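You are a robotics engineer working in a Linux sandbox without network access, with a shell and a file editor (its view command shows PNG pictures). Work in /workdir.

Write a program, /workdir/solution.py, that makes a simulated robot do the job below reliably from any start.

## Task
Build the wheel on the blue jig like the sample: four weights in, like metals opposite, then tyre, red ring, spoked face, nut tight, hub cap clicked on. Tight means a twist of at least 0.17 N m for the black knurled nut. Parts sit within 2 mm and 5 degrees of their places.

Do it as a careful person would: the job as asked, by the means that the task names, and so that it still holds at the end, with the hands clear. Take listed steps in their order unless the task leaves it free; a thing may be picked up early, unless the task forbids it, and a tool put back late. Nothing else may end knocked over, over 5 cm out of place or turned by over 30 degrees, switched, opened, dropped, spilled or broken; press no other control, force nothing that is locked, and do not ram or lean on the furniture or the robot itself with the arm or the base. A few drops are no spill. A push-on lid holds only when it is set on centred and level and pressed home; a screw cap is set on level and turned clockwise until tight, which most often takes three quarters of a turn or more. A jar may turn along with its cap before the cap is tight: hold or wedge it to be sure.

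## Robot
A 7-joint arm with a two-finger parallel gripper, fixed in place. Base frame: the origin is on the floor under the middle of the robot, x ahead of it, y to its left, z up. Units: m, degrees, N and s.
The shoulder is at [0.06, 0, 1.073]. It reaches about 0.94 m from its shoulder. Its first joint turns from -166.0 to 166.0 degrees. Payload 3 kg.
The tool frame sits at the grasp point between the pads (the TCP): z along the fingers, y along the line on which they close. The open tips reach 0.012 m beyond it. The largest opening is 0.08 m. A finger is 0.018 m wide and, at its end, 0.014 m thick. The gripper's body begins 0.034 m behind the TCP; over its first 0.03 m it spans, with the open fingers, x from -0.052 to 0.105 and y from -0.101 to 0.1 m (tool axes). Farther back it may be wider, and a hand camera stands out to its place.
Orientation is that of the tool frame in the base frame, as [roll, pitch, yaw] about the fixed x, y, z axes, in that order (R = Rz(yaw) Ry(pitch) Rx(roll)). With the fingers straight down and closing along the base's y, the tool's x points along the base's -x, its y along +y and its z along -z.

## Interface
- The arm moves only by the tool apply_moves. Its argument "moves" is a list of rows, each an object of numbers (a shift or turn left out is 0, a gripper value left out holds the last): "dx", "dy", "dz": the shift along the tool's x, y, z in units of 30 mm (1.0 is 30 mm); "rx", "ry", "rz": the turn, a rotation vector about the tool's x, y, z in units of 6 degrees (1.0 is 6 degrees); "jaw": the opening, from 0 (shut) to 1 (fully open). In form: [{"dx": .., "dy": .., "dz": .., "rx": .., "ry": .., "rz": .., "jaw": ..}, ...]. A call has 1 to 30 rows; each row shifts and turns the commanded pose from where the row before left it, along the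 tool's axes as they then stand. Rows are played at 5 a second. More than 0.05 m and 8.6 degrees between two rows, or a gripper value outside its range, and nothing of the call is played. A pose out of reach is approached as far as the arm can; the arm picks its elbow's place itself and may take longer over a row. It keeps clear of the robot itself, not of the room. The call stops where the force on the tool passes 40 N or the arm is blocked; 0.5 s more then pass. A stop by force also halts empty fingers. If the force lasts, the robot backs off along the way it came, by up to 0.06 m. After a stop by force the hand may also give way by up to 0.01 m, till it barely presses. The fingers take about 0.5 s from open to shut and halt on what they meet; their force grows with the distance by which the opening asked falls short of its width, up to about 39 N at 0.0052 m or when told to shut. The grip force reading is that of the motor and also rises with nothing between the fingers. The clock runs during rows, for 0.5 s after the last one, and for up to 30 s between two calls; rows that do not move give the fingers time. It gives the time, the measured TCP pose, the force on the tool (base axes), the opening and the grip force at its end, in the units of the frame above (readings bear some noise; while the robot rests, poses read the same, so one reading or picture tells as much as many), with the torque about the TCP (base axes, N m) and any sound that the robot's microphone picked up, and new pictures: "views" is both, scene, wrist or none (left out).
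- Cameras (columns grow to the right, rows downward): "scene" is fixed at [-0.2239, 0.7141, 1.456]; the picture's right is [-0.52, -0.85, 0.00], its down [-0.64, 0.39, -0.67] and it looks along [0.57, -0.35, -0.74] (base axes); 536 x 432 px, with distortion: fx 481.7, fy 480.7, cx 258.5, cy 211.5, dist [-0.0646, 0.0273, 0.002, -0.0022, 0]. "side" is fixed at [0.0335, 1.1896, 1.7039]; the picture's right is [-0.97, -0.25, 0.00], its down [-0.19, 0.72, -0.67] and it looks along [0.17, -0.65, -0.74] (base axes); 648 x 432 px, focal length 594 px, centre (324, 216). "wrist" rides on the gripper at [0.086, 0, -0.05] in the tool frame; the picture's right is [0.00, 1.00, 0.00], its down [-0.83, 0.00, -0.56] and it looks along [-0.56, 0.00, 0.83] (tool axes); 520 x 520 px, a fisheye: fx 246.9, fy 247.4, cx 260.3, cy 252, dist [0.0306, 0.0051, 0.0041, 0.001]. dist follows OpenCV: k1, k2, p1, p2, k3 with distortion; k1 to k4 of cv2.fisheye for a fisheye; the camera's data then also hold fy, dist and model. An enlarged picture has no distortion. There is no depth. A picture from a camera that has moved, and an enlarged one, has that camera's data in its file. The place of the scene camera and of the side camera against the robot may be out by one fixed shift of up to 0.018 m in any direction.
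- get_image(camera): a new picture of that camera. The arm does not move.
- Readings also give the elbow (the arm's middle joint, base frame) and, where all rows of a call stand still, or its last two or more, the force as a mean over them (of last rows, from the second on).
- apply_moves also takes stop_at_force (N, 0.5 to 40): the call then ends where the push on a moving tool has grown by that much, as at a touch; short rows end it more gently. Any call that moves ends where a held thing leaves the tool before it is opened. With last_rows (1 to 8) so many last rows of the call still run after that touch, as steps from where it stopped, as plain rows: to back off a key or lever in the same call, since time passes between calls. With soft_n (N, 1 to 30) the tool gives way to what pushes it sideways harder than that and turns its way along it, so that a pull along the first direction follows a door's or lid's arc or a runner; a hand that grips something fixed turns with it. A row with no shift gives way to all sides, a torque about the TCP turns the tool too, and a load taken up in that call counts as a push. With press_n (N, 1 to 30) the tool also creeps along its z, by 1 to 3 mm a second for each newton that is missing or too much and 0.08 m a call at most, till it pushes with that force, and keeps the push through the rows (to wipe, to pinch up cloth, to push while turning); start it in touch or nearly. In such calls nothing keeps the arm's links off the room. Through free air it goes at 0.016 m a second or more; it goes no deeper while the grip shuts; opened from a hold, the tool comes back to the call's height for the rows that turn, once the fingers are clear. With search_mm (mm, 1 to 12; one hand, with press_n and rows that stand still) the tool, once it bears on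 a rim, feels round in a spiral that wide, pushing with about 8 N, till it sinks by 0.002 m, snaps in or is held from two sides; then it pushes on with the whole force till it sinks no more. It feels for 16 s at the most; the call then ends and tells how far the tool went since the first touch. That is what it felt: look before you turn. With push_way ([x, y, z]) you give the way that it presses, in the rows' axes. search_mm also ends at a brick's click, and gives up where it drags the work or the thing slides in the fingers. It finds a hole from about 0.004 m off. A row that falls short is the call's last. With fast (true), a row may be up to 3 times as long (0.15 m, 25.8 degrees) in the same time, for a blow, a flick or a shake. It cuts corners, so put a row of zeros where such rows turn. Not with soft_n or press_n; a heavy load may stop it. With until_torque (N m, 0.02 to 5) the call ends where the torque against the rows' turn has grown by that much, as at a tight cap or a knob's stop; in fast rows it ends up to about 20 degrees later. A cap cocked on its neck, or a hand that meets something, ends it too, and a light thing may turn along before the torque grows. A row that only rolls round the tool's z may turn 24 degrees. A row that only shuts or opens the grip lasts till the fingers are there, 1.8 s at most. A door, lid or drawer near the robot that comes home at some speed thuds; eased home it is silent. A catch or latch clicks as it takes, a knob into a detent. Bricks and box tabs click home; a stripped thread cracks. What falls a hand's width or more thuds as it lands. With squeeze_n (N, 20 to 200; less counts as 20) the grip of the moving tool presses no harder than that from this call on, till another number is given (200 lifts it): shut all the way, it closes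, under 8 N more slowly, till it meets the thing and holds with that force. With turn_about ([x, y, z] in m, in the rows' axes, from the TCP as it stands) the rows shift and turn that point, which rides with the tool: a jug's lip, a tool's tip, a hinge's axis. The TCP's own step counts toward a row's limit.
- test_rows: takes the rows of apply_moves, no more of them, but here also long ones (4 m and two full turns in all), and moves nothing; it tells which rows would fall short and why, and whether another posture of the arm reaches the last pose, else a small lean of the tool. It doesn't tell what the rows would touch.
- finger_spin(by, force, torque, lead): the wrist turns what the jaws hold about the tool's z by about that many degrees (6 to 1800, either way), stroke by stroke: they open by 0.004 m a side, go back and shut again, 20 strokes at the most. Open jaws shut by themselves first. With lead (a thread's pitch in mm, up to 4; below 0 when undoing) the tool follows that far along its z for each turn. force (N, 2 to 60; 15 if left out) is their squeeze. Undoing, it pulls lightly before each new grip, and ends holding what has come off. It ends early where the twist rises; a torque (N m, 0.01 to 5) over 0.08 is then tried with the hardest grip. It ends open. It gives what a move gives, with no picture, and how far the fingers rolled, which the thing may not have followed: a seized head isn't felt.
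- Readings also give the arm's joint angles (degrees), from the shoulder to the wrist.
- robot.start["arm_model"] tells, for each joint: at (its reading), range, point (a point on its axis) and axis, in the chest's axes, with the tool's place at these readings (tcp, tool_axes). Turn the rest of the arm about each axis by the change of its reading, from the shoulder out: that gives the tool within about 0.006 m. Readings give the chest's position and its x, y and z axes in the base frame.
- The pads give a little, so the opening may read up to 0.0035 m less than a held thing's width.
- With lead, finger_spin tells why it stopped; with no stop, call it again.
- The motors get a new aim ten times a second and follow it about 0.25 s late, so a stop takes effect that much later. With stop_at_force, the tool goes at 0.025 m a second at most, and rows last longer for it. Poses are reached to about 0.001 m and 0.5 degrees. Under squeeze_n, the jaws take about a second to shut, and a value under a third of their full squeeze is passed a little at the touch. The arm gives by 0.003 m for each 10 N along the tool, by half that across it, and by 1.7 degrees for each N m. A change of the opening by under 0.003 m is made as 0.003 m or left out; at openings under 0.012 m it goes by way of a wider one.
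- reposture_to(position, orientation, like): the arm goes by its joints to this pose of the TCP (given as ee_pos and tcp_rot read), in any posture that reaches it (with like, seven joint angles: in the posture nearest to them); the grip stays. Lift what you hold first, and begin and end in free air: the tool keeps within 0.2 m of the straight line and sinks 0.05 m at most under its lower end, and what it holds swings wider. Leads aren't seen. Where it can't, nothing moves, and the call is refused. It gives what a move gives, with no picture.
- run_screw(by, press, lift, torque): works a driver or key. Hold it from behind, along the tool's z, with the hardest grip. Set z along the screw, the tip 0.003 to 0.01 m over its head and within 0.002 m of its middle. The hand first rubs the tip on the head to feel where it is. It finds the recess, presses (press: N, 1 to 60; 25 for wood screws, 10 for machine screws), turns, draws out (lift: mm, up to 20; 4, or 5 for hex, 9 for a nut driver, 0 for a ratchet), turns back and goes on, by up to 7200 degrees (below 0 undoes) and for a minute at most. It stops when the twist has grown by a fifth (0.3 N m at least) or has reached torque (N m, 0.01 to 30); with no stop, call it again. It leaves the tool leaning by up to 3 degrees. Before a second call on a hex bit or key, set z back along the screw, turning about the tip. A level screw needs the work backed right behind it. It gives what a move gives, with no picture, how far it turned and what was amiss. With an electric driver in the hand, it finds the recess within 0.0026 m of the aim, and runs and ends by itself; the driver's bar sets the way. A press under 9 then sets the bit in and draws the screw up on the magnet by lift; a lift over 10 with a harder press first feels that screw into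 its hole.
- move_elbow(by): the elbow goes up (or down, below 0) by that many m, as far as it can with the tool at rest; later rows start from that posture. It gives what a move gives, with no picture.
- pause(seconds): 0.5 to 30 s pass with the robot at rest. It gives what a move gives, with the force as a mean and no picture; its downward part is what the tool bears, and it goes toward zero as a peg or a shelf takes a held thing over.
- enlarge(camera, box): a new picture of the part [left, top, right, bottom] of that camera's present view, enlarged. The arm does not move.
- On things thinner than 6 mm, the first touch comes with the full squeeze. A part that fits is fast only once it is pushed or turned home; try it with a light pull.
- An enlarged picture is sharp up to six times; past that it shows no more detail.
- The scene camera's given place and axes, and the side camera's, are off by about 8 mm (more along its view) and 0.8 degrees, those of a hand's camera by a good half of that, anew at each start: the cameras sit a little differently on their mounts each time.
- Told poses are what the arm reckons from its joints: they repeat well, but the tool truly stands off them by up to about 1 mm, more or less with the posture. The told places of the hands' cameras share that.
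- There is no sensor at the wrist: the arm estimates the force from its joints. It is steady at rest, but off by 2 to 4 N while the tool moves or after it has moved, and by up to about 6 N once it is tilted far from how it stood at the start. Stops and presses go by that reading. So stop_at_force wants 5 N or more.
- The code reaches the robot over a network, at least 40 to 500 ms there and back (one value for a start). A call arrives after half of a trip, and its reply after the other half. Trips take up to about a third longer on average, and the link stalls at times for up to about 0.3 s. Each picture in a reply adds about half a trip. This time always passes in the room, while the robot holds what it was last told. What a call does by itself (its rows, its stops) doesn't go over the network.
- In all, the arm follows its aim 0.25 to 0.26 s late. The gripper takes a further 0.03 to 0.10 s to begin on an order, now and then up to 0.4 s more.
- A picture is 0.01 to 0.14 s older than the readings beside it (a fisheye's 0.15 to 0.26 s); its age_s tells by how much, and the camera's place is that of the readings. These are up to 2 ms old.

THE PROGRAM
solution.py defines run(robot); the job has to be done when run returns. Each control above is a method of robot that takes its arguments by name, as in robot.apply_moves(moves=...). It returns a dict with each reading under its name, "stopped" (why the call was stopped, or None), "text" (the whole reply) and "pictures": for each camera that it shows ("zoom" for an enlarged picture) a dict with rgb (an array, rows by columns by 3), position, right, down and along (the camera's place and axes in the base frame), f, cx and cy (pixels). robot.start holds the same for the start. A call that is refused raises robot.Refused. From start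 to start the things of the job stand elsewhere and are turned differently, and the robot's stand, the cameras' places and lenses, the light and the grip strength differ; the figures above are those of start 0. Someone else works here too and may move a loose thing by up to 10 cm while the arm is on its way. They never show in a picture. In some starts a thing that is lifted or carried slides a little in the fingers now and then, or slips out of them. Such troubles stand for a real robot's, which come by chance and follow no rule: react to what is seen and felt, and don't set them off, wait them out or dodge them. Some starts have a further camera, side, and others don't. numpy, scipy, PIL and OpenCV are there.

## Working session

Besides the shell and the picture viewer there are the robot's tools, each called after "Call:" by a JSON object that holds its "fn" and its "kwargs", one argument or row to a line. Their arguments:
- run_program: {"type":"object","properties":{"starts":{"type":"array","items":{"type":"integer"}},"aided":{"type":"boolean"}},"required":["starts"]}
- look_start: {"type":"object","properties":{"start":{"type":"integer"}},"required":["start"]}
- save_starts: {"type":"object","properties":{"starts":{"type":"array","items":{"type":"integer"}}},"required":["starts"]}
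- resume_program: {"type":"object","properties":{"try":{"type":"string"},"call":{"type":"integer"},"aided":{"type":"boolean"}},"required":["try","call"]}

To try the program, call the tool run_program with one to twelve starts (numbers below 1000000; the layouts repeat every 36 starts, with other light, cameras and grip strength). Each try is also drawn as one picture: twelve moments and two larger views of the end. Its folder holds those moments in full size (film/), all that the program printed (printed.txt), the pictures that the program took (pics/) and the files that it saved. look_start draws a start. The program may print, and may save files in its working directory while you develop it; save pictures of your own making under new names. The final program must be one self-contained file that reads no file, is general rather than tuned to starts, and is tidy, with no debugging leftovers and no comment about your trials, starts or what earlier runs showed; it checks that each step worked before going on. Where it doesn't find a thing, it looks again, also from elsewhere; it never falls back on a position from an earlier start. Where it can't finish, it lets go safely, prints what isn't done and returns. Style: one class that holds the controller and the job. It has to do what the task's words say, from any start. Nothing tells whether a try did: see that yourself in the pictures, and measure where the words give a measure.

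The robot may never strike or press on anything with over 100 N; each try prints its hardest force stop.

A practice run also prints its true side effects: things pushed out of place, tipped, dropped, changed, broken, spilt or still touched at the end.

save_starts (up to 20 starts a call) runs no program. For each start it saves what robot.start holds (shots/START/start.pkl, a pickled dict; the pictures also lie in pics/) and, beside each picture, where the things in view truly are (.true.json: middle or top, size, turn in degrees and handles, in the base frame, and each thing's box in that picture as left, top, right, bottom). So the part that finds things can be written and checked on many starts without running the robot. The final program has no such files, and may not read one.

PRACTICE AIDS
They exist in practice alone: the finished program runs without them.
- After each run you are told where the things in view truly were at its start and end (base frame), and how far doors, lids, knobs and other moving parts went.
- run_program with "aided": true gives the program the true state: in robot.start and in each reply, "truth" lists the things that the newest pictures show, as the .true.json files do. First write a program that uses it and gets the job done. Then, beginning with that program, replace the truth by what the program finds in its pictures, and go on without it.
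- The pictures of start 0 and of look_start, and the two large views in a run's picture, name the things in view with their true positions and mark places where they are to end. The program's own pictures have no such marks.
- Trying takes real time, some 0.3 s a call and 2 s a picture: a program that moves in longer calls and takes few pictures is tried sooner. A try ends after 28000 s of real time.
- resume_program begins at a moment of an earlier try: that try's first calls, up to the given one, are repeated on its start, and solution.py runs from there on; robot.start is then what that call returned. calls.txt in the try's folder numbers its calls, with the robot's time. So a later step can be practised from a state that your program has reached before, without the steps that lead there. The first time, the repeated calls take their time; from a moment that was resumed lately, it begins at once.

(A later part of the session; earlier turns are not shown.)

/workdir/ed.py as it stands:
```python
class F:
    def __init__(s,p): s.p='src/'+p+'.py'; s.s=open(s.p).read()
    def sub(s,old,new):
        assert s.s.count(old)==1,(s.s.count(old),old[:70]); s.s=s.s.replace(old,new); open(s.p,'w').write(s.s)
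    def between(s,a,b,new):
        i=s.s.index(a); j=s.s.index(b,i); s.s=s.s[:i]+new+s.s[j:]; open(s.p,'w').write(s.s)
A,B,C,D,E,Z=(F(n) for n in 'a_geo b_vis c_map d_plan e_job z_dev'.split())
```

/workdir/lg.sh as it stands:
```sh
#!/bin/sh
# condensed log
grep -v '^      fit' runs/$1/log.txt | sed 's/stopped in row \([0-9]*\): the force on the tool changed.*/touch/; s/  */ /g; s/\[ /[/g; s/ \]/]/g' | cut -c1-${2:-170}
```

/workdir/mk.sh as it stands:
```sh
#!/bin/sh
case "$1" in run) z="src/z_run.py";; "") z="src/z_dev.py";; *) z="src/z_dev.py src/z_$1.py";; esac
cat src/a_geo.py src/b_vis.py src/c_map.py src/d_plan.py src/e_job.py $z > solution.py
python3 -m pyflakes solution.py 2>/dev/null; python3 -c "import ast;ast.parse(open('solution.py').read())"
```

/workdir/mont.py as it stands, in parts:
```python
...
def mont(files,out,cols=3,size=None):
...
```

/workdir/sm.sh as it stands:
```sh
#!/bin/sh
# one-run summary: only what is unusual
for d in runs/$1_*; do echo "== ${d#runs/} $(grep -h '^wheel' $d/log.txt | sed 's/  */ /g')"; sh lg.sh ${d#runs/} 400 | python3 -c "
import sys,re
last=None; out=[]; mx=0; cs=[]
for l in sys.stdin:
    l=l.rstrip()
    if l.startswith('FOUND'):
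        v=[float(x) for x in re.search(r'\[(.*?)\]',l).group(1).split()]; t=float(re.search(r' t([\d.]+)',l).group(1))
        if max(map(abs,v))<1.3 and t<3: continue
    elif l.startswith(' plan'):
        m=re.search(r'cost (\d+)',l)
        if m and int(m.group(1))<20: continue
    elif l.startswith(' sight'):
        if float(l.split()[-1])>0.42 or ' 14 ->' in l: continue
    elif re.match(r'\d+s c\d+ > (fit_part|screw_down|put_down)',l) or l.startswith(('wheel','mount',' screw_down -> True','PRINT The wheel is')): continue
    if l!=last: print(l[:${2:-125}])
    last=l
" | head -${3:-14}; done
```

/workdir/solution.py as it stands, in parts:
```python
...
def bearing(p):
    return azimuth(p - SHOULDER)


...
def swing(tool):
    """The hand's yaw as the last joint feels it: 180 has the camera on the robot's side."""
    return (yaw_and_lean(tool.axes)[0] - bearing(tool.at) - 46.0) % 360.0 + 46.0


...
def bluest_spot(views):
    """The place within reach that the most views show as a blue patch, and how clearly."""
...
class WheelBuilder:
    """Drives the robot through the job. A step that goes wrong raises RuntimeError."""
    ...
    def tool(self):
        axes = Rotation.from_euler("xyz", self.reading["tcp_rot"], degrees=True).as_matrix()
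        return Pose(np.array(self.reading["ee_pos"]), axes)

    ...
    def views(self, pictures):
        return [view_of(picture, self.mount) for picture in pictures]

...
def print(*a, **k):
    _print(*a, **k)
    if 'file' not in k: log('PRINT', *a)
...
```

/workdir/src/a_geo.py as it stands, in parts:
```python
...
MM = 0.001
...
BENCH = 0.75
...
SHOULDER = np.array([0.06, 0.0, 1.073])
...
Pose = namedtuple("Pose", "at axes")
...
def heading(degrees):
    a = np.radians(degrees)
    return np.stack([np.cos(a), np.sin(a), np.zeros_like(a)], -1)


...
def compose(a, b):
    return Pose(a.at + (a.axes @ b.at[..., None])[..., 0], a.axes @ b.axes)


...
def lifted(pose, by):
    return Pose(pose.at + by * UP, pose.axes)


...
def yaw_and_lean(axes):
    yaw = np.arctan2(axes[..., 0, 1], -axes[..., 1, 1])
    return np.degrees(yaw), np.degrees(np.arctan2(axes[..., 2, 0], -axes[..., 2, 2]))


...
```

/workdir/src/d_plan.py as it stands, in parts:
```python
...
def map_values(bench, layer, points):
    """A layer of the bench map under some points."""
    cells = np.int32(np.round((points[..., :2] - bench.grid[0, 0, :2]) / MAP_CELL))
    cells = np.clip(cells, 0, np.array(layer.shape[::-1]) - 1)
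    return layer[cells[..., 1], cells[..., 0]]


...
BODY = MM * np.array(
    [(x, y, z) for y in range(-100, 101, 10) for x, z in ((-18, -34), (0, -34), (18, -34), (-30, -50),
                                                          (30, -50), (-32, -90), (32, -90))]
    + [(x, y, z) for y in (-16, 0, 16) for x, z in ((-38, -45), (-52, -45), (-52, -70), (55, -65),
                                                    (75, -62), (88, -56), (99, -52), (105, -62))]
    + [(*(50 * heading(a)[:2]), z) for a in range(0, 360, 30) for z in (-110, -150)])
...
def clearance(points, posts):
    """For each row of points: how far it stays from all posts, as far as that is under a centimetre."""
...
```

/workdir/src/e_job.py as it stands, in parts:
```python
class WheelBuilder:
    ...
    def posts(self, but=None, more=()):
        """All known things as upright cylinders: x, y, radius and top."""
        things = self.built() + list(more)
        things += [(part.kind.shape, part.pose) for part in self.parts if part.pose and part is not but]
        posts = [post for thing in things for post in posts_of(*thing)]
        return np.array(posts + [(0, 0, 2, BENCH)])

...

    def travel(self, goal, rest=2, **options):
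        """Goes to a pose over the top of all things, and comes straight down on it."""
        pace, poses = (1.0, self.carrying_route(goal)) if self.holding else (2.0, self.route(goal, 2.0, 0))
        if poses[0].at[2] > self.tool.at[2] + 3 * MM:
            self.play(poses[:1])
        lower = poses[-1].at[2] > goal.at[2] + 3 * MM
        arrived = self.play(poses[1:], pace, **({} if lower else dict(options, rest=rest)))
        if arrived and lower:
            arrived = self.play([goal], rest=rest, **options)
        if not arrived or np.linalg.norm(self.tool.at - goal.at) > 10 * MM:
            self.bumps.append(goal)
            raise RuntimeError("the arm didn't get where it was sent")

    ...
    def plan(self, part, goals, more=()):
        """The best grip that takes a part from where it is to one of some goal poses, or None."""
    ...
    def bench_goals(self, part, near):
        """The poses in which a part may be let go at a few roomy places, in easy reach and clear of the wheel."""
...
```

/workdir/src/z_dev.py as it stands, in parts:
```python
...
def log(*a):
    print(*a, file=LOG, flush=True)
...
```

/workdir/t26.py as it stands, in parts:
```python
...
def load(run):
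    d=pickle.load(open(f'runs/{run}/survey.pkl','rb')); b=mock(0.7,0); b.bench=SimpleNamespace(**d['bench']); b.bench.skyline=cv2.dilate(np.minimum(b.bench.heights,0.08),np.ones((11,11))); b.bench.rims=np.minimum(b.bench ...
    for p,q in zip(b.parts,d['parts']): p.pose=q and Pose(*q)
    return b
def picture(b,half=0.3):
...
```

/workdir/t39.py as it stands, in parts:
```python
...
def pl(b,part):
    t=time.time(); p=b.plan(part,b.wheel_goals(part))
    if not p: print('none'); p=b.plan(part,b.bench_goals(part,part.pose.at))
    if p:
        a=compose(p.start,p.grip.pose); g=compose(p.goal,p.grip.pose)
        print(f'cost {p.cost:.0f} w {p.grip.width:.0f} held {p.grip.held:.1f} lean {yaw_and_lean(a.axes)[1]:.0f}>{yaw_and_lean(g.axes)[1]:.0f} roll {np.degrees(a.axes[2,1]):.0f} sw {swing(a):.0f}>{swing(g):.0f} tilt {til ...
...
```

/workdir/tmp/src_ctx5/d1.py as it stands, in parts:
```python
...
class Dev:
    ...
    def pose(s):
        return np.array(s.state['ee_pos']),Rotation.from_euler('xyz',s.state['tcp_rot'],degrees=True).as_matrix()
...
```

```bash
cd /workdir; sh sm.sh 035 150 20 | grep -v "^stroke 36\|heard: snap"
```

```text
== 035_start125 wheel [395.2 720.7 766.1] 0.795 0
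 c153 {} at [394. 700.6 821.7] F [-1.4, -0.8, -2.4] T [-0.03, -0.11, -0.02] w 0.0107 35.0 touch
 is_in False [-0.8 1. 7.9] 1.9
 c155 {'press_n': 8} at [393.7 698.6 807.9] F [0.9, -0.7, -0.4] T [-0.08, 0.11, 0.01] w 0.0107 34.5 stopped in row 10: it sank and bears again, or is 
 is_in True [-1.1 -1.5 -6.5] 0.4
 GRIP moved True [3. 0.9 0.1] 0.4 f55
twists -8 -3 2 -1 10 -1 -3 24 20 25 22 -10 26 24 0 n 15
 c285 {} at [215.7 714.6 774.9] F [-1.5, -2.1, 0.4] T [0.25, -0.13, 0.04] w 0.0288 0.0 touch
 c286 {'stop_at_force': 10} at [215.6 714.6 775.1] F [-2.5, 0.0, 0.3] T [0.0, -0.06, 0.04] w 0.0288 0.0 touch
PRINT Trying again: the hand met something beside the hub cap
394s c288 > search
FOUND cap [-177.9 -7. -81.] t0.0 f84 TRUE [-178.9 -7.8 -11.2] t0 err [1. 0.8 0.2]
== 035_start127 wheel [494.1 669.7 766. ] 0.798 0
 c129 {} at [493.9 687.4 824.5] F [0.9, 0.7, -0.6] T [-0.09, 0.06, 0.0] w 0.0108 33.0 touch
 is_in False [-0.7 -0.5 6.2] 0.4
 c131 {'press_n': 8} at [495.4 690.1 810.4] F [0.0, 0.8, 1.9] T [-0.37, 0.0, -0.07] w 0.0108 33.1 stopped in row 10: it sank and bears again, or is he
 is_in True [0.8 2.2 -7.9] 0.5
 GRIP moved True [2.1 -0.2 0.5] 0.8 f48
 GRIP moved True [1.7 -0.5 0.2] 0.3 f61
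twists -4 -1 3 0 -2 0 7 31 6 5 22 29 10 14 2 n 15
== 035_start128 wheel [545.5 619.3 765.9] 0.787 0
 c122 {} at [554.1 559.9 855.4] F [0.0, 1.1, -2.3] T [-0.15, 0.11, 0.22] w 0.0 28.2 stopped in row 9: the held thing left the tool; the commanded pose
PRINT Trying again: the steel weight slipped out of the fingers
 changed [28. -2. -2.] 0.01
182s c129 > search
FOUND steel [-19.1 -141.6 -24.8] t90.0 f39 TRUE [-10.6 -115.8 -9.8] t90 err [0.7 -0.7 0.]
190s c135 > set_aside steel
 plan steel -> cost 60 w 26 held 26.0 lean 2>20 roll 0 sw 268>306 tilt 90>90
 c144 {} at [647.7 485.6 766.] F [1.2, 1.6, -1.0] T [-0.34, -0.19, 0.0] w 0.025 39.5 touch
209s c146 > search
FOUND steel [102.6 -164.6 -24.8] t90.0 f45 TRUE [105.4 -134.8 -9.8] t90 err [0.4 -1.2 0.]
218s c153 > set_aside steel
 plan steel -> cost 40 w 12 held 10.1 lean -31>51 roll -0 sw 216>301 tilt 90>8
 GRIP moved True [-0.6 -0.4 0.3] 3.4 f46
 GRIP moved True [2.1 0.3 -0.] 5.5 f47
 c162 {} at [544.4 448. 769.4] F [-0.2, 2.2, -0.8] T [-0.32, 0.03, 0.25] w 0.0102 39.9 touch
241s c164 > search
FOUND steel [7.7 -192.1 -24.8] t90.0 f51 TRUE [-5.6 -172.8 -9.8] t90 err [0.6 0. 0.]
249s c170 > set_aside steel
 plan steel -> cost 40 w 12 held 10.1 lean -31>51 roll -0 sw 303>302 tilt 90>8
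 GRIP moved True [-1.1 -0.6 0.7] 5.5 f52
== 035_start129 wheel [394.2 720.5 766. ] 0.794 0
 plan cap -> cost 21 w 20 held 4.5 lean -24>-24 roll -7 sw 250>265 tilt 7>0
 c142 {} at [144.3 734.4 821.5] F [-0.3, 0.4, -0.8] T [-0.19, 0.11, -0.04] w 0.0 18.3 stopped in row 1: the held thing left the tool; the commanded po
PRINT Trying again: the steel weight slipped out of the fingers
198s c145 > search
FOUND steel [-256.1 30.7 -24.8] t90.0 f44 TRUE [-260.5 25.7 -9.8] t90 err [-0.6 1. 0.]
206s c151 > set_aside steel
 plan steel -> cost 40 w 12 held 10.1 lean -31>51 roll -0 sw 208>293 tilt 90>8
 c188 {} at [397. 686. 884.2] F [0.3, 0.2, -1.1] T [0.0, -0.05, 0.14] w 0.0 16.9 stopped in row 8: the held thing left the tool; the commanded pose is
PRINT Trying again: the tyre slipped out of the fingers
 changed [4. -12. 16.] 0.73
FOUND tyre [1. -2.2 20.5] t32.4 f58 TRUE [8.1 -10.2 44.3] t33 err [-1. 0.5 1.4]
 plan tyre -> cost 34 w 25 held 9.4 lean -15>17 roll -1 sw 247>299 tilt 32>0
 c224 {} at [220.2 604.6 811.9] F [-0.4, -0.3, -0.5] T [-0.06, 0.11, -0.01] w 0.0 17.7 stopped in row 5: the held thing left the tool; the commanded p
PRINT Trying again: the red ring slipped out of the fingers
318s c227 > search
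FOUND ring [-220.6 -138.2 -57.9] t0.0 f66 TRUE [-219.9 -139.2 -11.7] t0 err [-0.8 0.9 0.]
twists 5 17 6 7 10 8 2 15 15 20 -10 19 23 0 3 n 30
 plan cap -> cost 21 w 20 held 4.5 lean -24>-24 roll -7 sw 250>265 tilt 7>0
 c368 {} at [479. 717. 782.7] F [-1.9, -0.5, 1.8] T [-0.04, -0.23, -0.13] w 0.0293 0.1 touch
== 035_start130 
PRINT Trying again: the arm didn't get where it was sent
PRINT Giving up: the arm didn't get where it was sent
PRINT Not done: brass weight, brass weight, steel weight, steel weight, tyre, red ring, spoked face, nut, hub cap
== 035_start131 wheel [445.8 670.5 765.7] 0.774 0
 c87 {} at [466.2 669.3 822.6] F [-0.7, 0.2, 2.0] T [-0.18, -0.19, 0.13] w 0.0109 22.0 touch
 is_in False [0.4 0.5 6.8] 0.9
 c89 {'press_n': 8} at [465. 669. 808.3] F [-0.1, 0.1, 2.6] T [-0.11, -0.03, 0.08] w 0.0109 22.0 stopped in row 10: it sank and bears again, or is hel
 is_in True [-0.5 0.8 -7.] 2.3
 c149 {} at [445. 651.1 823.3] F [-0.2, 0.5, 1.6] T [-0.18, -0.07, 0.04] w 0.0109 22.2 touch
 is_in False [-0.6 0.4 7.8] 0.7
 c151 {'press_n': 8} at [444.3 649.5 808.6] F [0.1, -0.1, 2.6] T [-0.07, 0.01, 0.02] w 0.0109 22.0 stopped in row 10: it sank and bears again, or is h
 is_in True [-0.8 -1.3 -6.5] 0.9
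 GRIP moved True [3.7 1. 0.3] 0.8 f49
 c203 {} at [215.8 586.8 808.1] F [-0.1, -1.0, 1.0] T [-0.08, -0.06, -0.14] w 0.0 17.5 stopped in row 1: the held thing left the tool; the commanded p
PRINT Trying again: the spoked face slipped out of the fingers
269s c206 > search
FOUND face [-232.4 -84. -61.5] t0.0 f63 TRUE [-233.2 -84.6 -11.8] t0 err [0.9 0.6 0.5]
twists -3 -7 3 0 12 9 -12 2 4 17 13 18 5 20 -4 n 20
== 035_start133 wheel [444.1 619.7 766. ] 0.729 0
 c147 {} at [444.4 599.6 822.9] F [0.4, -0.8, 0.1] T [0.28, 0.24, 0.01] w 0.0107 34.4 touch
 GRIP moved True [1.6 0.2 -0.7] 4.1 f44
 is_in False [0.4 -0.8 5.2] 4.1
 c149 {'press_n': 8} at [444.1 601.3 809.] F [2.0, -0.3, 0.6] T [0.13, 0.4, -0.17] w 0.0107 34.3 stopped in row 10: it sank and bears again, or is hel
 is_in True [0.3 2. -8.] 1.4
twists -25 0 -9 7 11 -6 1 31 9 11 24 21 24 0 -1 n 15
```

```bash
cd /workdir && cat runs/035_start130/log.txt | cut -c1-260; cat runs/035_start130/calls.txt; ls runs/035_start130/pics; sh lg.sh 035_start129 170 | sed -n '/fit_part cap/,$p' | head -60
```

```text
PRINT Trying again: the arm didn't get where it was sent
PRINT Trying again: the arm didn't get where it was sent
PRINT Giving up: the arm didn't get where it was sent
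PRINT Not done: brass weight, brass weight, steel weight, steel weight, tyre, red ring, spoked face, nut, hub cap
mount [0. 0. 0. 0. 0. 0.] wheel None cpu 0.600563643
1 0.8 s apply_moves
2 6.0 s apply_moves
3 6.9 s apply_moves
4 8.2 s apply_moves
5 9.0 s apply_moves
6 9.9 s apply_moves
7 10.8 s apply_moves
8 11.9 s apply_moves
000_scene.json
000_scene.png
000_side.json
000_side.png
000_wrist.json
000_wrist.png
002_wrist.json
002_wrist.png
550s c365 > fit_part cap
 plan cap -> cost 21 w 20 held 4.5 lean -24>-24 roll -7 sw 250>265 tilt 7>0
 sight cap 8 -> [480.9 717.2 750.] t0 0.898
 c368 {} at [479. 717. 782.7] F [-1.9, -0.5, 1.8] T [-0.04, -0.23, -0.13] w 0.0293 0.1 touch
 c369 {'stop_at_force': 10} at [479.3 716.5 781.8] F [-0.5, -1.3, 0.6] T [0.15, -0.05, -0.05] w 0.0293 0.0 touch
PRINT Trying again: the hand met something beside the hub cap
562s c371 > fit_part cap
 changed [-8. -12. 32.] 0.04
567s c375 > search 
 sight cap 14 -> [480.6 717.2 750.] t0 0.8548
 sight cap 14 -> [480.6 717.2 750.] t0 0.9017
FOUND cap [86.4 -3.9 -80.7] t0.0 f92 TRUE [86.7 -4. -10.9] t0 err [-0.3 0.1 0.2]
 plan cap -> cost 37 w 20 held 3.0 lean 17>17 roll 7 sw 77>301 tilt 7>0
 sight cap 8 -> [480.5 717.1 750.] t0 0.8965
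 c390 {} at [478. 714.6 785.8] F [1.5, 1.2, -0.8] T [-0.05, 0.09, 0.06] w 0.0293 0.1 touch
 c391 {'stop_at_force': 10} at [478.8 715.8 785.] F [0.6, 0.6, 0.2] T [0.0, 0.08, -0.08] w 0.0293 0.0 touch
PRINT Trying again: the hand met something beside the hub cap
606s c393 > fit_part cap
 changed [-16. -4. 24.] 0.03
611s c397 > search 
 sight cap 14 -> [480.4 717.3 750.] t0 0.8158
 sight cap 14 -> [480.9 717.1 750.] t0 0.8943
FOUND cap [86.1 -3.9 -80.7] t0.0 f100 TRUE [86.7 -4. -10.9] t0 err [-0.6 0.1 0.2]
 plan cap -> cost 61 w 20 held 2.2 lean 32>32 roll 7 sw 77>301 tilt 7>0
 sight cap 8 -> [480.6 717. 750.] t0 0.8937
 c412 {} at [479. 715.3 789.8] F [-0.4, 0.1, 1.3] T [0.01, -0.03, -0.2] w 0.0287 0.1 touch
 c413 {'stop_at_force': 10} at [481.6 716.5 788.5] F [1.8, -0.1, 0.2] T [-0.01, 0.1, -0.28] w 0.0287 0.1 touch
PRINT Trying again: the hand met something beside the hub cap
650s c415 > fit_part cap
 changed [0. -36. 42.] 0.17
660s c423 > search 
 sight cap 14 -> [480.3 717.1 750.] t0 0.8232
 sight cap 14 -> [480.7 717.1 750.] t0 0.9032
FOUND cap [86.2 -3.9 -80.7] t0.0 f112 TRUE [86.7 -4. -10.9] t0 err [-0.5 0. 0.2]
 plan cap -> cost 79 w 20 held 2.7 lean -35>-35 roll -7 sw 244>262 tilt 7>0
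 sight cap 8 -> [481. 717.1 750.] t0 0.9076
PRINT Trying again: the fingers didn't close on the hub cap
703s c442 > fit_part cap
 changed [2. -4. 48.] 0.05
708s c446 > search 
 sight cap 14 -> [506.7 735.9 750.] t0 0.8031
 sight cap 14 -> [506.9 735.6 750.] t0 0.8889
FOUND cap [112.7 14.3 -80.7] t0.0 f120 TRUE [113.7 14. -10.9] t0 err [-1. 0.2 0.2]
 plan cap -> cost 35 w 20 held 3.1 lean 24>24 roll -7 sw 337>301 tilt 7>0
 sight cap 8 -> [506.4 735.6 750.] t0 0.4972
 c462 {} at [509.3 733.9 778.] F [0.8, 1.9, -1.1] T [-0.18, -0.05, 0.1] w 0.0 15.9 stopped in row 1: the force on the tool passed its limit at 40 N (the readings are from
PRINT Trying again: the fingers didn't close on the hub cap
742s c465 > fit_part cap
742s c465 > search 
 sight cap 14 -> [495.5 765.8 750.] t0 0.7602
 sight cap 14 -> [495.5 765.8 750.] t0 0.8747
FOUND cap [101.2 44.8 -80.7] t0.0 f127 TRUE [101.7 44. -10.9] t0 err [-0.5 0.8 0.2]
 plan cap -> None
756s c475 > set_aside cap
 plan cap -> None
PRINT Giving up: the hand can't get at the hub cap
PRINT Not done: hub cap
mount [1.8 -0.7 -2. 0.1 -0.3 0.1] wheel [394.3 721. 765.9] cpu 102.86447786
```

View /workdir/runs/035_start130/film.png

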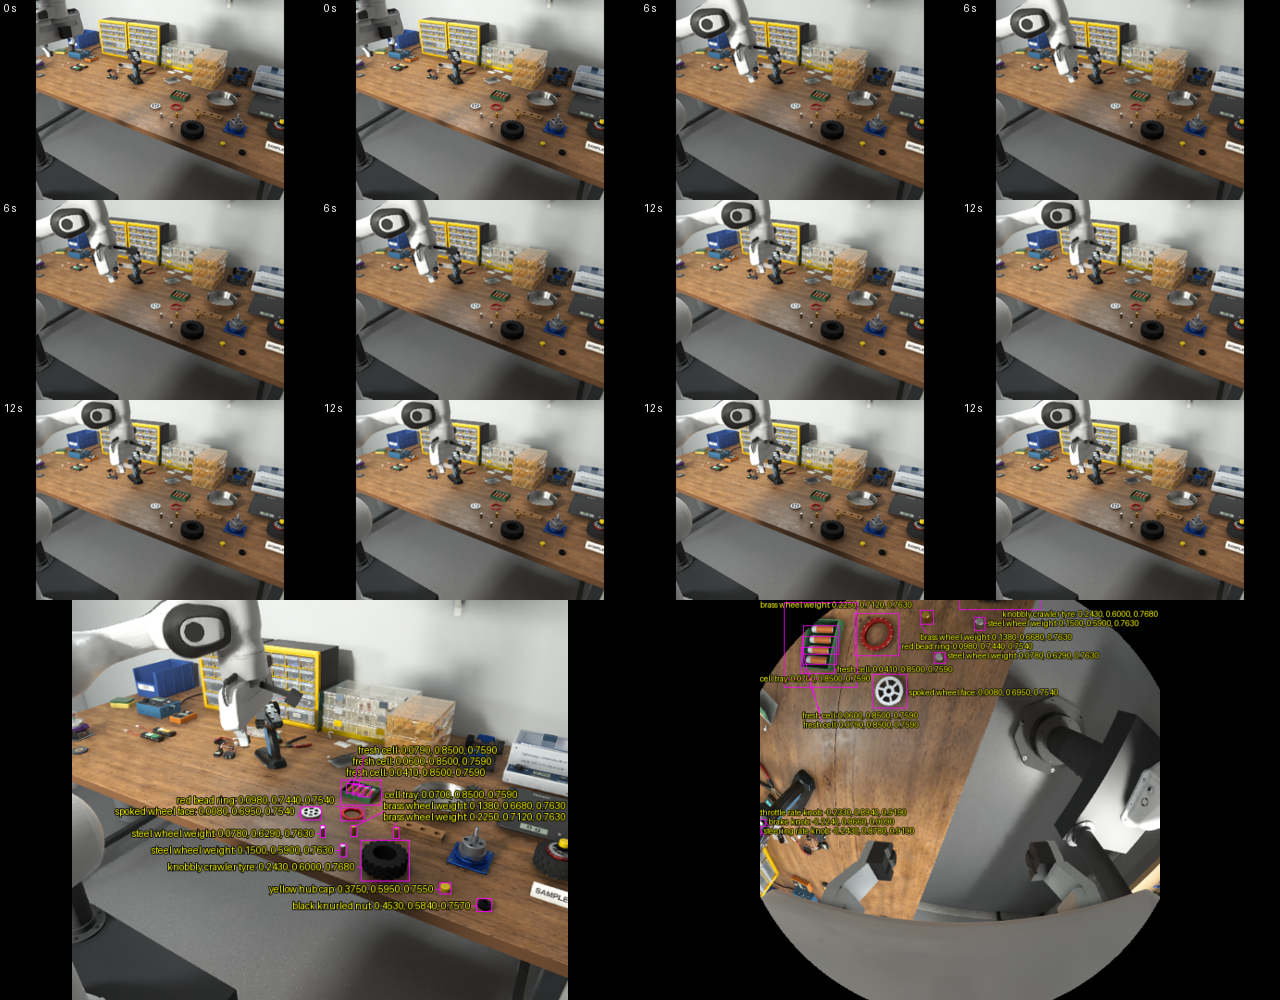

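Call:
{"fn": "save_starts", "kwargs": {
  "starts": [130]
}}

```text
shots/130: start.pkl, pics/000_scene.true.json, pics/000_wrist.true.json, pics/000_side.true.json
```

```bash
cd /workdir && cat runs/035_start130/pics/002_wrist.json | head -c 600; echo; cat > t41.py <<'E'
exec(open('solution.py').read().split('\nimport functools')[0])
import pickle,glob
np.set_printoptions(precision=2,suppress=True,linewidth=200)
rows=[]
for f in glob.glob('shots/*/start.pkl'):
    s=pickle.load(open(f,'rb')); n=int(f.split('/')[1])
    class R: start=s
    b=WheelBuilder(R); pl,cl=bluest_spot(b.views(s['pictures'].values()))
    rows.append((n%36,n,f"at {b.tool.at} brg {bearing(b.tool.at):.0f} sw {swing(b.tool):.0f} q {np.round(s['joint angles'] if 'joint angles' in s else s['joint_angles'])} blue {bearing(pl):.0f} {cl:.2f}"))
last=None
for r in sorted(rows):
    if r[0]!=last or r[1]==130: print(*r)
    last=r[0]
print(len(rows))
E
python3 t41.py
```

```text
{"position": [0.0385, 0.4952, 1.0835], "right": [0.533, -0.8461, 0.0015], "down": [-0.7811, -0.4914, 0.3851], "along": [-0.3251, -0.2064, -0.9229], "f": 246.9, "cx": 260.3, "cy": 252.0, "fy": 247.4, "dist": [0.0306, 0.0051, 0.0041, 0.001], "model": "fisheye", "age_s": 0.201}
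0 0 at [0.33 0.36 1.1 ] brg 53 sw 127 q [ 53. -18.   0. 135.   0.  64.  53.] blue 62 0.99
1 1 at [-0.07  0.4   1.04] brg 108 sw 72 q [ 83. -21.  24. 144.  10.  55. 100.] blue 57 0.62
2 2 at [-0.04  0.44  1.03] brg 103 sw 77 q [ 55. -21.  47. 140.  18.  56.  89.] blue 65 0.76
3 3 at [-0.06  0.41  1.04] brg 107 sw 73 q [ 75. -21.  30. 143.  13.  56.  97.] blue 61 0.82
4 4 at [0.01 0.47 1.09] brg 96 sw 83 q [ 49. -20.  44. 131.  16.  65.  84.] blue 61 0.87
5 5 at [-0.15  0.46  1.1 ] brg 115 sw 65 q [ 94.  -9.  20. 123.   3.  65. 112.] blue 67 0.63
6 6 at [0.36 0.31 1.06] brg 45 sw 135 q [ 45. -20.   0. 141.   0.  59.  45.] blue 63 0.85
7 7 at [-0.    0.43  1.06] brg 98 sw 82 q [ 57. -25.  39. 141.  18.  60.  84.] blue 58 0.84
8 8 at [0.02 0.46 1.07] brg 95 sw 85 q [ 60. -19.  33. 135.  11.  61.  86.] blue 64 1.12
9 9 at [0.42 0.22 1.02] brg 31 sw 149 q [ 31. -18.   0. 146.   0.  52.  31.] blue 63 1.08
10 10 at [0.31 0.43 1.08] brg 60 sw 120 q [ 59.  -8.   1. 127.   0.  61.  60.] blue 56 0.97
11 11 at [-0.02  0.43  1.07] brg 101 sw 79 q [ 51. -26.  46. 138.  21.  63.  84.] blue 65 0.61
12 12 at [0.03 0.51 1.02] brg 94 sw 86 q [ 82.  -2.  12. 130.   1.  52.  93.] blue 60 1.00
13 13 at [0.33 0.37 1.09] brg 54 sw 126 q [ 53. -16.   1. 134.   0.  62.  54.] blue 70 0.90
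14 14 at [-0.01  0.4   1.07] brg 100 sw 80 q [ 60. -32.  37. 144.  21.  63.  83.] blue 60 0.59
15 15 at [0.38 0.3  1.05] brg 44 sw 136 q [ 44. -18.   0. 141.   0.  57.  44.] blue 61 0.91
16 16 at [0.14 0.36 1.11] brg 77 sw 103 q [ 76. -33.   1. 145.   0.  69.  77.] blue 69 0.98
17 17 at [-0.12  0.47  1.02] brg 111 sw 69 q [ 70.  -6.  40. 132.   5.  53. 107.] blue 66 0.73
18 18 at [0.5  0.19 1.09] brg 23 sw 157 q [ 23. -12.   0. 128.   0.  64.  23.] blue 61 1.00
19 19 at [0.1  0.54 1.04] brg 85 sw 94 q [ 86.   0.  -0. 123.   0.  56.  86.] blue 57 0.93
20 20 at [0.26 0.46 1.1 ] brg 66 sw 114 q [ 66.  -8.   0. 124.   0.  64.  66.] blue 51 0.96
21 21 at [0.43 0.22 1.04] brg 31 sw 149 q [ 29. -18.   2. 142.   1.  56.  30.] blue 65 1.03
22 22 at [0.24 0.45 1.01] brg 68 sw 112 q [ 68.  -7.   0. 136.   0.  51.  68.] blue 65 1.21
22 130 at [-0.18  0.37  1.11] brg 123 sw 57 q [ 57. -39.  56. 133.  33.  75.  96.] blue 64 0.80
23 23 at [-0.1   0.44  1.11] brg 111 sw 69 q [ 83. -17.  25. 129.   8.  67. 104.] blue 61 1.00
24 24 at [0.36 0.43 1.06] brg 56 sw 124 q [ 55.  -3.   0. 124.   0.  59.  56.] blue 64 0.98
25 25 at [0.37 0.42 1.01] brg 54 sw 126 q [ 54.   0.   0. 128.   0.  52.  54.] blue 58 0.91
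26 26 at [-0.01  0.45  1.06] brg 98 sw 82 q [ 50. -21.  45. 136.  17.  61.  84.] blue 64 0.63
27 27 at [0.36 0.2  1.11] brg 33 sw 147 q [ 33. -35.   0. 146.   0.  69.  33.] blue 56 0.70
28 28 at [0.04 0.44 1.05] brg 93 sw 87 q [ 59. -21.  32. 141.  13.  58.  83.] blue 67 0.59
29 29 at [0.33 0.39 1.02] brg 56 sw 124 q [ 55.  -8.   1. 137.   0.  52.  56.] blue 6 0.43
30 30 at [0.33 0.36 1.09] brg 53 sw 127 q [ 52. -18.   0. 135.   0.  64.  53.] blue 13 0.97
31 31 at [0.07 0.45 1.03] brg 89 sw 91 q [ 67. -16.  21. 141.   7.  54.  83.] blue 67 0.89
32 32 at [-0.06  0.41  1.03] brg 106 sw 74 q [ 74. -22.  31. 145.  13.  54.  96.] blue 56 0.94
33 33 at [0.36 0.43 1.06] brg 55 sw 125 q [ 55.  -3.   0. 125.   0.  59.  55.] blue 53 0.93
34 34 at [0.37 0.32 1.07] brg 46 sw 134 q [ 44. -18.   2. 139.   1.  59.  46.] blue 53 0.81
35 35 at [0.31 0.37 1.11] brg 56 sw 124 q [ 61. -19.  -4. 133.  -2.  65.  57.] blue 14 0.86
37
```

```bash
cd /workdir && cat > src/z_verb.py <<'E'

def INJECT(s, name, k):
    r = getattr(s.r, name)(**k)
    if name != 'enlarge':
        t = r['text']; tool = Pose(np.array(r['ee_pos']), Rotation.from_euler("xyz", r["tcp_rot"], degrees=True).as_matrix())
        log('V', s.n, len(k.get('moves', [])), r['ee_pos'], r['tcp_rot'], f'sw {swing(tool):.0f}', r['joint_angles'] if 'joint_angles' in r else r['joint angles'], [l for l in t.split('\n') if not l.startswith(('clock', 'ee_pos', 'tcp_rot', 'ft_f', 'mean', 'torque', 'grip', 'joint', 'elbow', 'chest'))])
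    return r
_tv = WheelBuilder.travel
def tv(self, goal, *a, **k):
    log('GOAL', goal.at, yaw_and_lean(goal.axes), swing(goal)); return _tv(self, goal, *a, **k)
WheelBuilder.travel = tv
E
sh mk.sh verb
```

```text
(no output)
```

Call:
{"fn": "run_program", "kwargs": {
  "starts": [130],
  "aided": true
}}

```text
start 130: the program ran to its end; ended at 12 s after 8 calls; force stops 0; side effects: none; picture: runs/037_start130/film.png
truly, at the start (base frame, m): brass wheel weight middle [0.225, 0.712, 0.763], turned 81.0 degrees; brass wheel weight middle [0.138, 0.668, 0.763], turned -169.0 degrees; steel wheel weight middle [0.15, 0.59, 0.763], turned 118.0 degrees; steel wheel weight middle [0.078, 0.629, 0.763], turned 110.0 degrees; knobbly crawler tyre middle [0.243, 0.6, 0.768], turned 11.0 degrees; red bead ring middle [0.098, 0.744, 0.754], turned 112.0 degrees; spoked wheel face middle [0.008, 0.695, 0.754], turned -94.0 degrees; black knurled nut middle [0.453, 0.584, 0.757], turned 42.0 degrees; yellow hub cap middle [0.375, 0.595, 0.755], turned 13.0 degrees
truly, at the end (base frame, m): brass wheel weight middle [0.225, 0.712, 0.763], turned 81.0 degrees; brass wheel weight middle [0.138, 0.668, 0.763], turned -169.0 degrees; steel wheel weight middle [0.15, 0.59, 0.763], turned 118.0 degrees; steel wheel weight middle [0.078, 0.629, 0.763], turned 110.0 degrees; knobbly crawler tyre middle [0.243, 0.6, 0.768], turned 11.0 degrees; red bead ring middle [0.098, 0.744, 0.754], turned 112.0 degrees; spoked wheel face middle [0.008, 0.695, 0.754], turned -94.0 degrees; black knurled nut middle [0.453, 0.584, 0.757], turned 42.0 degrees; yellow hub cap middle [0.375, 0.595, 0.755], turned 13.0 degrees; brake knob middle [-0.224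, 0.866, 0.909], turned to -0.0 degrees (shut -120.0, open 120.0); steering rate knob middle [-0.243, 0.878, 0.919], turned to -0.0 degrees (shut -120.0, open 120.0); fresh cell middle [0.041, 0.85, 0.759], turned 0.0 degrees; throttle rate knob middle [-0.233, 0.894, 0.919], turned to -0.0 degrees (shut -120.0, open 120.0); fresh cell middle [0.06, 0.85, 0.759], turned 0.0 degrees; cell tray middle [0.07, 0.85, 0.759], turned 0.0 degrees; fresh cell middle [0.079, 0.85, 0.759], turned 0.0 degrees
truly, parts that move: brake knob turns from -120 (shut) to 120 (open) degrees: -0 at the start, -0 to -0 on the way, -0 at the end; steering rate knob turns from -120 (shut) to 120 (open) degrees: -0 at the start, -0 to -0 on the way, -0 at the end; throttle rate knob turns from -120 (shut) to 120 (open) degrees: -0 at the start, -0 to -0 on the way, -0 at the end
Trying again: the arm didn't get where it was sent
Trying again: the arm didn't get where it was sent
Giving up: the arm didn't get where it was sent
Not done: brass weight, brass weight, steel weight, steel weight, tyre, red ring, spoked face, nut, hub cap
```

```bash
cd /workdir && cut -c1-420 runs/036_start130/log.txt | head -30
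```

```text
cut: runs/036_start130/log.txt: No such file or directory
```

```bash
cd /workdir && cut -c1-420 runs/037_start130/log.txt | head -30; ls runs | tail -4; python3 -c "
import pickle;s=pickle.load(open('shots/130/start.pkl','rb'))
for j in s['arm_model']['joints'] if 'joints' in s['arm_model'] else [s['arm_model']]: print(j)"
```

```text
V 1 1 [-0.179, 0.3693, 1.1115] [-179.8, -0.1, -180.0] sw 57 [56.8, -39.5, 55.2, 132.1, 32.7, 75.8, 95.7] []
GOAL [0.  0.5 1. ] (np.float64(93.95818340510615), np.float64(15.000000000000002)) 360.0
V 2 23 [-0.0248, 0.4555, 1.0169] [179.9, -11.7, 32.1] sw 292 [9.8, -92.9, 70.8, 135.3, 73.8, 94.6, -159.4] ["out of reach, approached as far as the arm can: row 17 (row 17: the arm would meet the robot's body; short by 0.01 m and 10.0 degrees)"]
PRINT Trying again: the arm didn't get where it was sent
V 3 1 [-0.0247, 0.4556, 1.0223] [179.9, -11.6, 31.9] sw 291 [9.6, -92.4, 70.2, 134.9, 73.1, 94.8, -159.3] []
GOAL [-0.1  0.6  0.9] (np.float64(10.531551226616703), np.float64(0.0)) 270.0
V 4 4 [-0.0427, 0.5542, 0.9758] [180.0, -4.2, 18.2] sw 278 [-5.5, -82.4, 80.6, 116.1, 76.4, 91.7, -141.0] ["out of reach, approached as far as the arm can: row 2 (row 2: the arm would meet the robot's body; short by 0.062 m and 9.0 degrees)"]
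PRINT Trying again: the arm didn't get where it was sent
V 5 1 [-0.043, 0.5542, 0.9812] [-179.8, -4.2, 18.3] sw 278 [-5.5, -82.1, 80.1, 116.0, 76.0, 91.9, -141.1] []
GOAL [-0.1  0.6  0.9] (np.float64(10.528493610650177), np.float64(8.827812596100317e-32)) 270.0
V 6 3 [-0.0431, 0.5542, 0.981] [-179.8, -4.2, 18.3] sw 278 [-5.5, -82.0, 80.2, 116.0, 76.0, 91.9, -141.1] ["out of reach, approached as far as the arm can: row 1 (row 1: the arm would meet the robot's body; short by 0.064 m and 9.0 degrees)"]
PRINT Giving up: the arm didn't get where it was sent
V 7 1 [-0.0429, 0.5542, 0.9857] [-179.8, -4.2, 18.3] sw 278 [-5.9, -83.8, 78.8, 115.6, 77.0, 93.9, -141.4] []
V 8 2 [-0.0427, 0.5541, 1.0106] [-179.8, -4.2, 18.3] sw 278 [-6.9, -84.3, 75.6, 114.2, 76.3, 97.3, -141.6] ["out of reach, approached as far as the arm can: row 2 (row 2: the arm would meet the robot's body; short by 0.025 m and 0.0 degrees)"]
PRINT Not done: brass weight, brass weight, steel weight, steel weight, tyre, red ring, spoked face, nut, hub cap
mount [0. 0. 0. 0. 0. 0.] wheel None cpu 0.70880212
035_start130
035_start131
035_start133
037_start130
{'at': [56.75, -39.36, 55.64, 132.69, 32.92, 75.03, 95.64], 'range': [[-164.0, 164.0], [-99.0, 99.0], [-164.0, 164.0], [6.0, 174.0], [-164.0, 164.0], [-33.0, 179.0], [-209.0, 119.0]], 'point': [[0.06, 0.0, 0.0], [0.06, 0.0, 0.0], [-0.0499, -0.1676, 0.2443], [-0.0871, -0.1001, 0.2739], [-0.1702, 0.2823, 0.2405], [-0.1702, 0.2823, 0.2405], [-0.179, 0.3695, 0.1332]], 'axis': [[0.0, 0.0, 1.0], [-0.8363, 0.5483, 0.0], [-0.3477, -0.5303, 0.7732], [-0.822, -0.2243, -0.5235], [-0.0958, 0.9605, -0.2612], [-0.9951, -0.0988, 0.0013], [-0.001, -0.0032, -1.0]], 'slides': [False, False, False, False, False, False, False], 'tcp': [-0.1791, 0.3692, 0.0332], 'tool_axes': [[-1.0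, -0.0005, 0.001], [-0.0005, 1.0, -0.0032], [-0.001, -0.0032, -1.0]]}
```

```bash
cd /workdir && python3 - <<'E'
from ed import *
E.sub('''    def travel(self, goal, rest=2, **options):
        """Goes to a pose over the top of all things, and comes straight down on it."""
''','''    def travel(self, goal, rest=2, **options):
        """Goes to a pose over the top of all things, and comes straight down on it."""
        # An elbow that has sagged to one side would meet the robot's body.
        if abs((self.reading["elbow"] - SHOULDER) @ heading(bearing(self.tool.at) + 90)) > 0.11:
            self.reading = self.robot.move_elbow(by=0.3)
''')
E
sh mk.sh; cat t35.py t39.py; sed -n 1,25p t26.py
```

```text
exec(open('t26.py').read().rsplit('\nif __name__')[0])
def full(b):
    h=b.bench.heights; im=np.zeros(h.shape+(3,),np.uint8)+90
    cols={16:(0,200,0),24:(0,200,200),34:(0,140,255),46:(0,0,255),60:(200,0,200),80:(255,0,0),110:(255,200,0),160:(255,255,255)}
    for k,c in cols.items(): im[np.abs(h/MM-k)<0.5]=c
    im[(b.bench.elbow_room==0)&(h==0)]=20
    o=b.bench.grid[0,0,:2]
    for x,y,r,t in b.posts()[:-1]: cv2.circle(im,tuple(np.int32((np.array([x,y])-o)/MAP_CELL)),int(r/MAP_CELL),(255,255,255),1)
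    cv2.circle(im,tuple(np.int32((SHOULDER[:2]-o)/MAP_CELL)),300,(150,150,150),1)
    out=np.zeros((480,480,3),np.uint8); im=im[:480,:480]; out[:im.shape[0],:im.shape[1]]=im
    return out[::-1].copy()
if __name__=='__main__':
    mont([full(load(r)) for r in sys.argv[1:]],'tmp/m2.png',3,480)
exec(open('t36.py').read().rsplit('\nif __name__')[0])
def pl(b,part):
    t=time.time(); p=b.plan(part,b.wheel_goals(part))
    if not p: print('none'); p=b.plan(part,b.bench_goals(part,part.pose.at))
    if p:
        a=compose(p.start,p.grip.pose); g=compose(p.goal,p.grip.pose)
        print(f'cost {p.cost:.0f} w {p.grip.width:.0f} held {p.grip.held:.1f} lean {yaw_and_lean(a.axes)[1]:.0f}>{yaw_and_lean(g.axes)[1]:.0f} roll {np.degrees(a.axes[2,1]):.0f} sw {swing(a):.0f}>{swing(g):.0f} tilt {tilt(p.start):.0f}>{tilt(p.goal):.0f}',round(time.time()-t,1)); return a
if __name__=='__main__':
    b=load('027_start117'); d,v,s=loadf('runs/027_start117/f018.pkl'); b.parts[0].pose=Pose(*d['pose']); pl(b,b.parts[0])
    b=load('027_start118'); d,v,scr0=loadf('runs/027_start118/f071.pkl'); scr=lambda p: scr0(p)|is_inside(BARREL,b.wheel,p)
    spot=middle(TYRE,Pose(*d['guesses'][0])); t=time.time(); fit_twice=lambda looks,shape,g,r: fit_pose(v,[(shape,HERE)],g,(3,3,2,3,3,0),r,scr)
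    p,q=fit_fallen([(v,scr)],TYRE,spot); print(q,tilt(p),time.time()-t)
    for part in b.parts[:4]: part.pose=compose(b.wheel,part.seat); b.stack.append((WEIGHT,part.seat))
    b.parts[4].pose=p; pl(b,b.parts[4])
    for f in ('f120','f124'):
        d,v,scr=loadf(f'runs/027_start116/{f}.pkl'); t=time.time(); p,q=fit_fallen([(v,scr)],CAP,middle(CAP,Pose(*d['guesses'][0]))); print(q,tilt(p),time.time()-t)
    for f in ('f046','f052'):
        d,v,scr=loadf(f'runs/024_start113/{f}.pkl'); p,q=fit_fallen([(v,scr)],CAP,middle(CAP,Pose(*d['guesses'][0]))); print(q,tilt(p),tilt(Pose(*d['pose'])))
    b=load('027_start116')
    for part in b.parts[:8]: part.pose=compose(b.wheel,part.seat); b.stack.append((part.kind.shape,part.seat))
    cap=b.parts[8]; cap.pose=compose(upright([0.2914,0.6718,BENCH]),resting(CAP,180))
    for i in range(3):
        a=pl(b,cap); b.bumps.append(lifted(a,0.01))
    for run in ('024_start113','021_start62','021_start41','021_start63'):
        for f in sorted(glob.glob(f'runs/{run}/f[0-9]*.pkl')):
            d,v,scr=loadf(f)
            if len(d['group'])==1 and abs(d['group'][0][0]-CAP.height)<1e-6 and d['q']>0.25 and len(d['guesses'])<40:
                p,q=fit_pose(v,[(CAP,HERE)],[Pose(*g) for g in d['guesses']],d['spread'],d['reach'],scr); print(f"{d['q']:.2f}>{q:.2f}",np.round((p.at-d['pose'][0])/MM,1),end='; ')
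exec(open('t21.py').read().split("if __name__")[0])
from mont import mont
def load(run):
    d=pickle.load(open(f'runs/{run}/survey.pkl','rb')); b=mock(0.7,0); b.bench=SimpleNamespace(**d['bench']); b.bench.skyline=cv2.dilate(np.minimum(b.bench.heights,0.08),np.ones((11,11))); b.bench.rims=np.minimum(b.bench.skyline,0.046); b.wheel=Pose(*d['wheel'])
    for p,q in zip(b.parts,d['parts']): p.pose=q and Pose(*q)
    return b
def picture(b,half=0.3):
    h=b.bench.heights; im=np.zeros(h.shape+(3,),np.uint8)+60
    cols={16:(0,200,0),24:(0,200,200),34:(0,140,255),46:(0,0,255),60:(200,0,200),80:(255,0,0),110:(255,200,0),160:(255,255,255)}
    for k,c in cols.items(): im[np.abs(h/MM-k)<0.5]=c
    im[(b.bench.elbow_room==0)&(h==0)]=20
    im=cv2.resize(im,None,fx=3,fy=3,interpolation=cv2.INTER_NEAREST); o=b.bench.grid[0,0,:2]
    for x,y,r,t in b.posts()[:-1]: cv2.circle(im,tuple(np.int32((np.array([x,y])-o)/MM)),int(r/MM),(255,255,255),1)
    cv2.circle(im,tuple(np.int32((SHOULDER[:2]-o)/MM)),890,(150,150,150),1)
    c=np.int32((b.wheel.at[:2]-o)/MM); im=cv2.copyMakeBorder(im,600,600,600,600,0)
    return im[c[1]+600-250:c[1]+600+300,c[0]+600-450:c[0]+600+250][::-1].copy()
if __name__=='__main__':
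    mont([picture(load(r)) for r in sys.argv[1:]],'tmp/m2.png',2,640)
```

View /workdir/runs/035_start129/film.png

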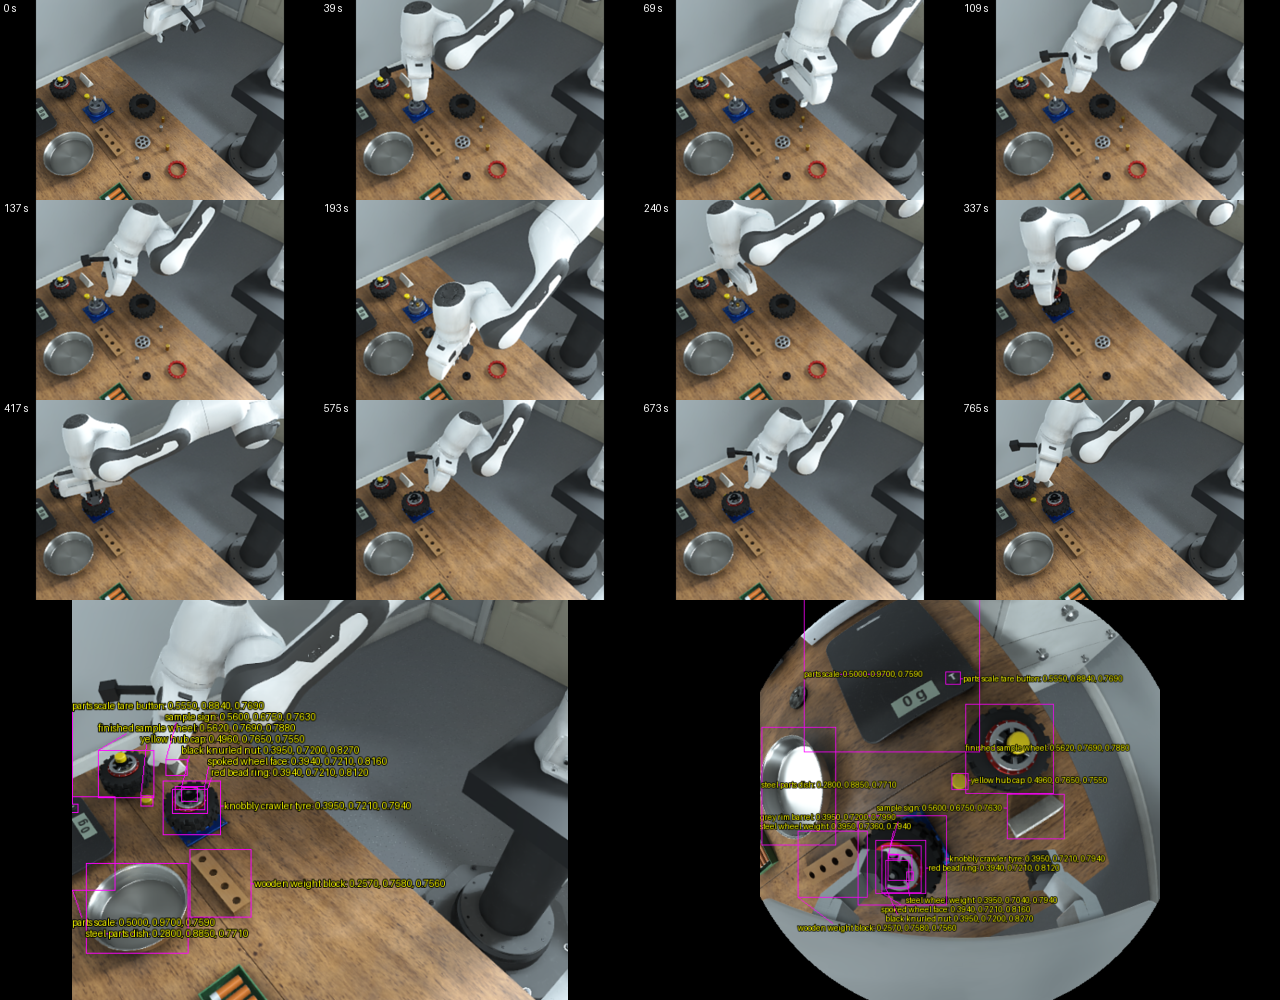

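```bash
cd /workdir && cat > t42.py <<'E'
exec(open('t39.py').read().rsplit('\nif __name__',1)[0])
b=load('035_start129'); cap=b.parts[8]
mont([picture(b)],'tmp/m2.png',1,700)
S=np.array([0.56,0.77]); sample=np.array([(*S,0.047,0.796),(*S,0.029,0.8),(*S,0.025,0.804),(*S,0.012,0.814),(*S,0.010,0.826)])
def rep(a):
    body=a.at+BODY@a.axes.T
    print('   at',np.round(a.at/MM),'yaw',round(yaw_and_lean(a.axes)[0]),'sample gap',np.round(clearance(body[None],sample)/MM,1),'wheel gap',np.round(clearance(body[None],b.posts(cap))/MM,1),
      'sunk',[round(float((BENCH+map_values(b.bench,l,body)-body[:,2]).max()/MM)) for l in (b.bench.heights,b.bench.rims,b.bench.skyline)])
print('early'); rep(pl(b,cap))
p=b.plan(cap,b.bench_goals(cap,cap.pose.at)); print('aside',p.cost); rep(compose(p.start,p.grip.pose))
for part in b.parts[:8]: part.pose=compose(b.wheel,part.seat); b.stack.append((part.kind.shape,part.seat))
for i in range(4):
    a=pl(b,cap); rep(a); b.bumps.append(lifted(a,0.015))
E
python3 t42.py; grep -h 'sample wheel' -A6 shots/130/pics/000_scene.true.json | head -c 100; python3 -c "
import json,glob
seen=set()
for f in glob.glob('shots/*/pics/*.true.json'):
    d=json.load(open(f)); d=d if isinstance(d,list) else d.get('things',d)
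    for t in d:
        if t['name'] not in seen and any(k in t['name'] for k in ('sample','dish','scale','block','tray')): seen.add(t['name']); print(t['name'],t.get('size'),t.get('foot_top_z'))"
```

```text
early
cost 4 w 20 held 4.5 lean -15>-15 roll 0 sw 166>265 tilt 0>0 0.1
   at [481. 717. 767.] yaw -134 sample gap [10.] wheel gap [7.9] sunk [-20, -16, 6]
aside 3.8421245110626874
   at [481. 717. 767.] yaw -134 sample gap [10.] wheel gap [7.9] sunk [-20, -16, 6]
cost 21 w 20 held 4.5 lean -24>-24 roll -7 sw 250>265 tilt 7>0 0.3
   at [479. 716. 770.] yaw -50 sample gap [-6.4] wheel gap [6.9] sunk [57, -4, 30]
cost 36 w 20 held 4.5 lean 24>24 roll 7 sw 76>301 tilt 7>0 0.3
   at [479. 716. 770.] yaw 136 sample gap [-3.5] wheel gap [9.4] sunk [104, -2, 32]
cost 64 w 20 held 3.0 lean 17>17 roll 7 sw 76>301 tilt 7>0 0.3
   at [479. 716. 771.] yaw 136 sample gap [-3.8] wheel gap [6.6] sunk [96, -7, 27]
cost 80 w 20 held 2.7 lean -35>-35 roll -7 sw 244>262 tilt 7>0 0.4
   at [479. 716. 773.] yaw -56 sample gap [-2.6] wheel gap [7.3] sunk [97, -1, 33]
wooden weight block [0.132, 0.032, 0.013] [0.75, 0.763]
cell tray [0.09, 0.07, 0.018] [0.75, 0.768]
sample sign [0.072, 0.028, 0.026] [0.75, 0.776]
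finished sample wheel [0.096, 0.096, 0.076] [0.75, 0.826]
steel parts dish [0.15, 0.146, 0.042] [0.75, 0.792]
parts scale tare button None None
```

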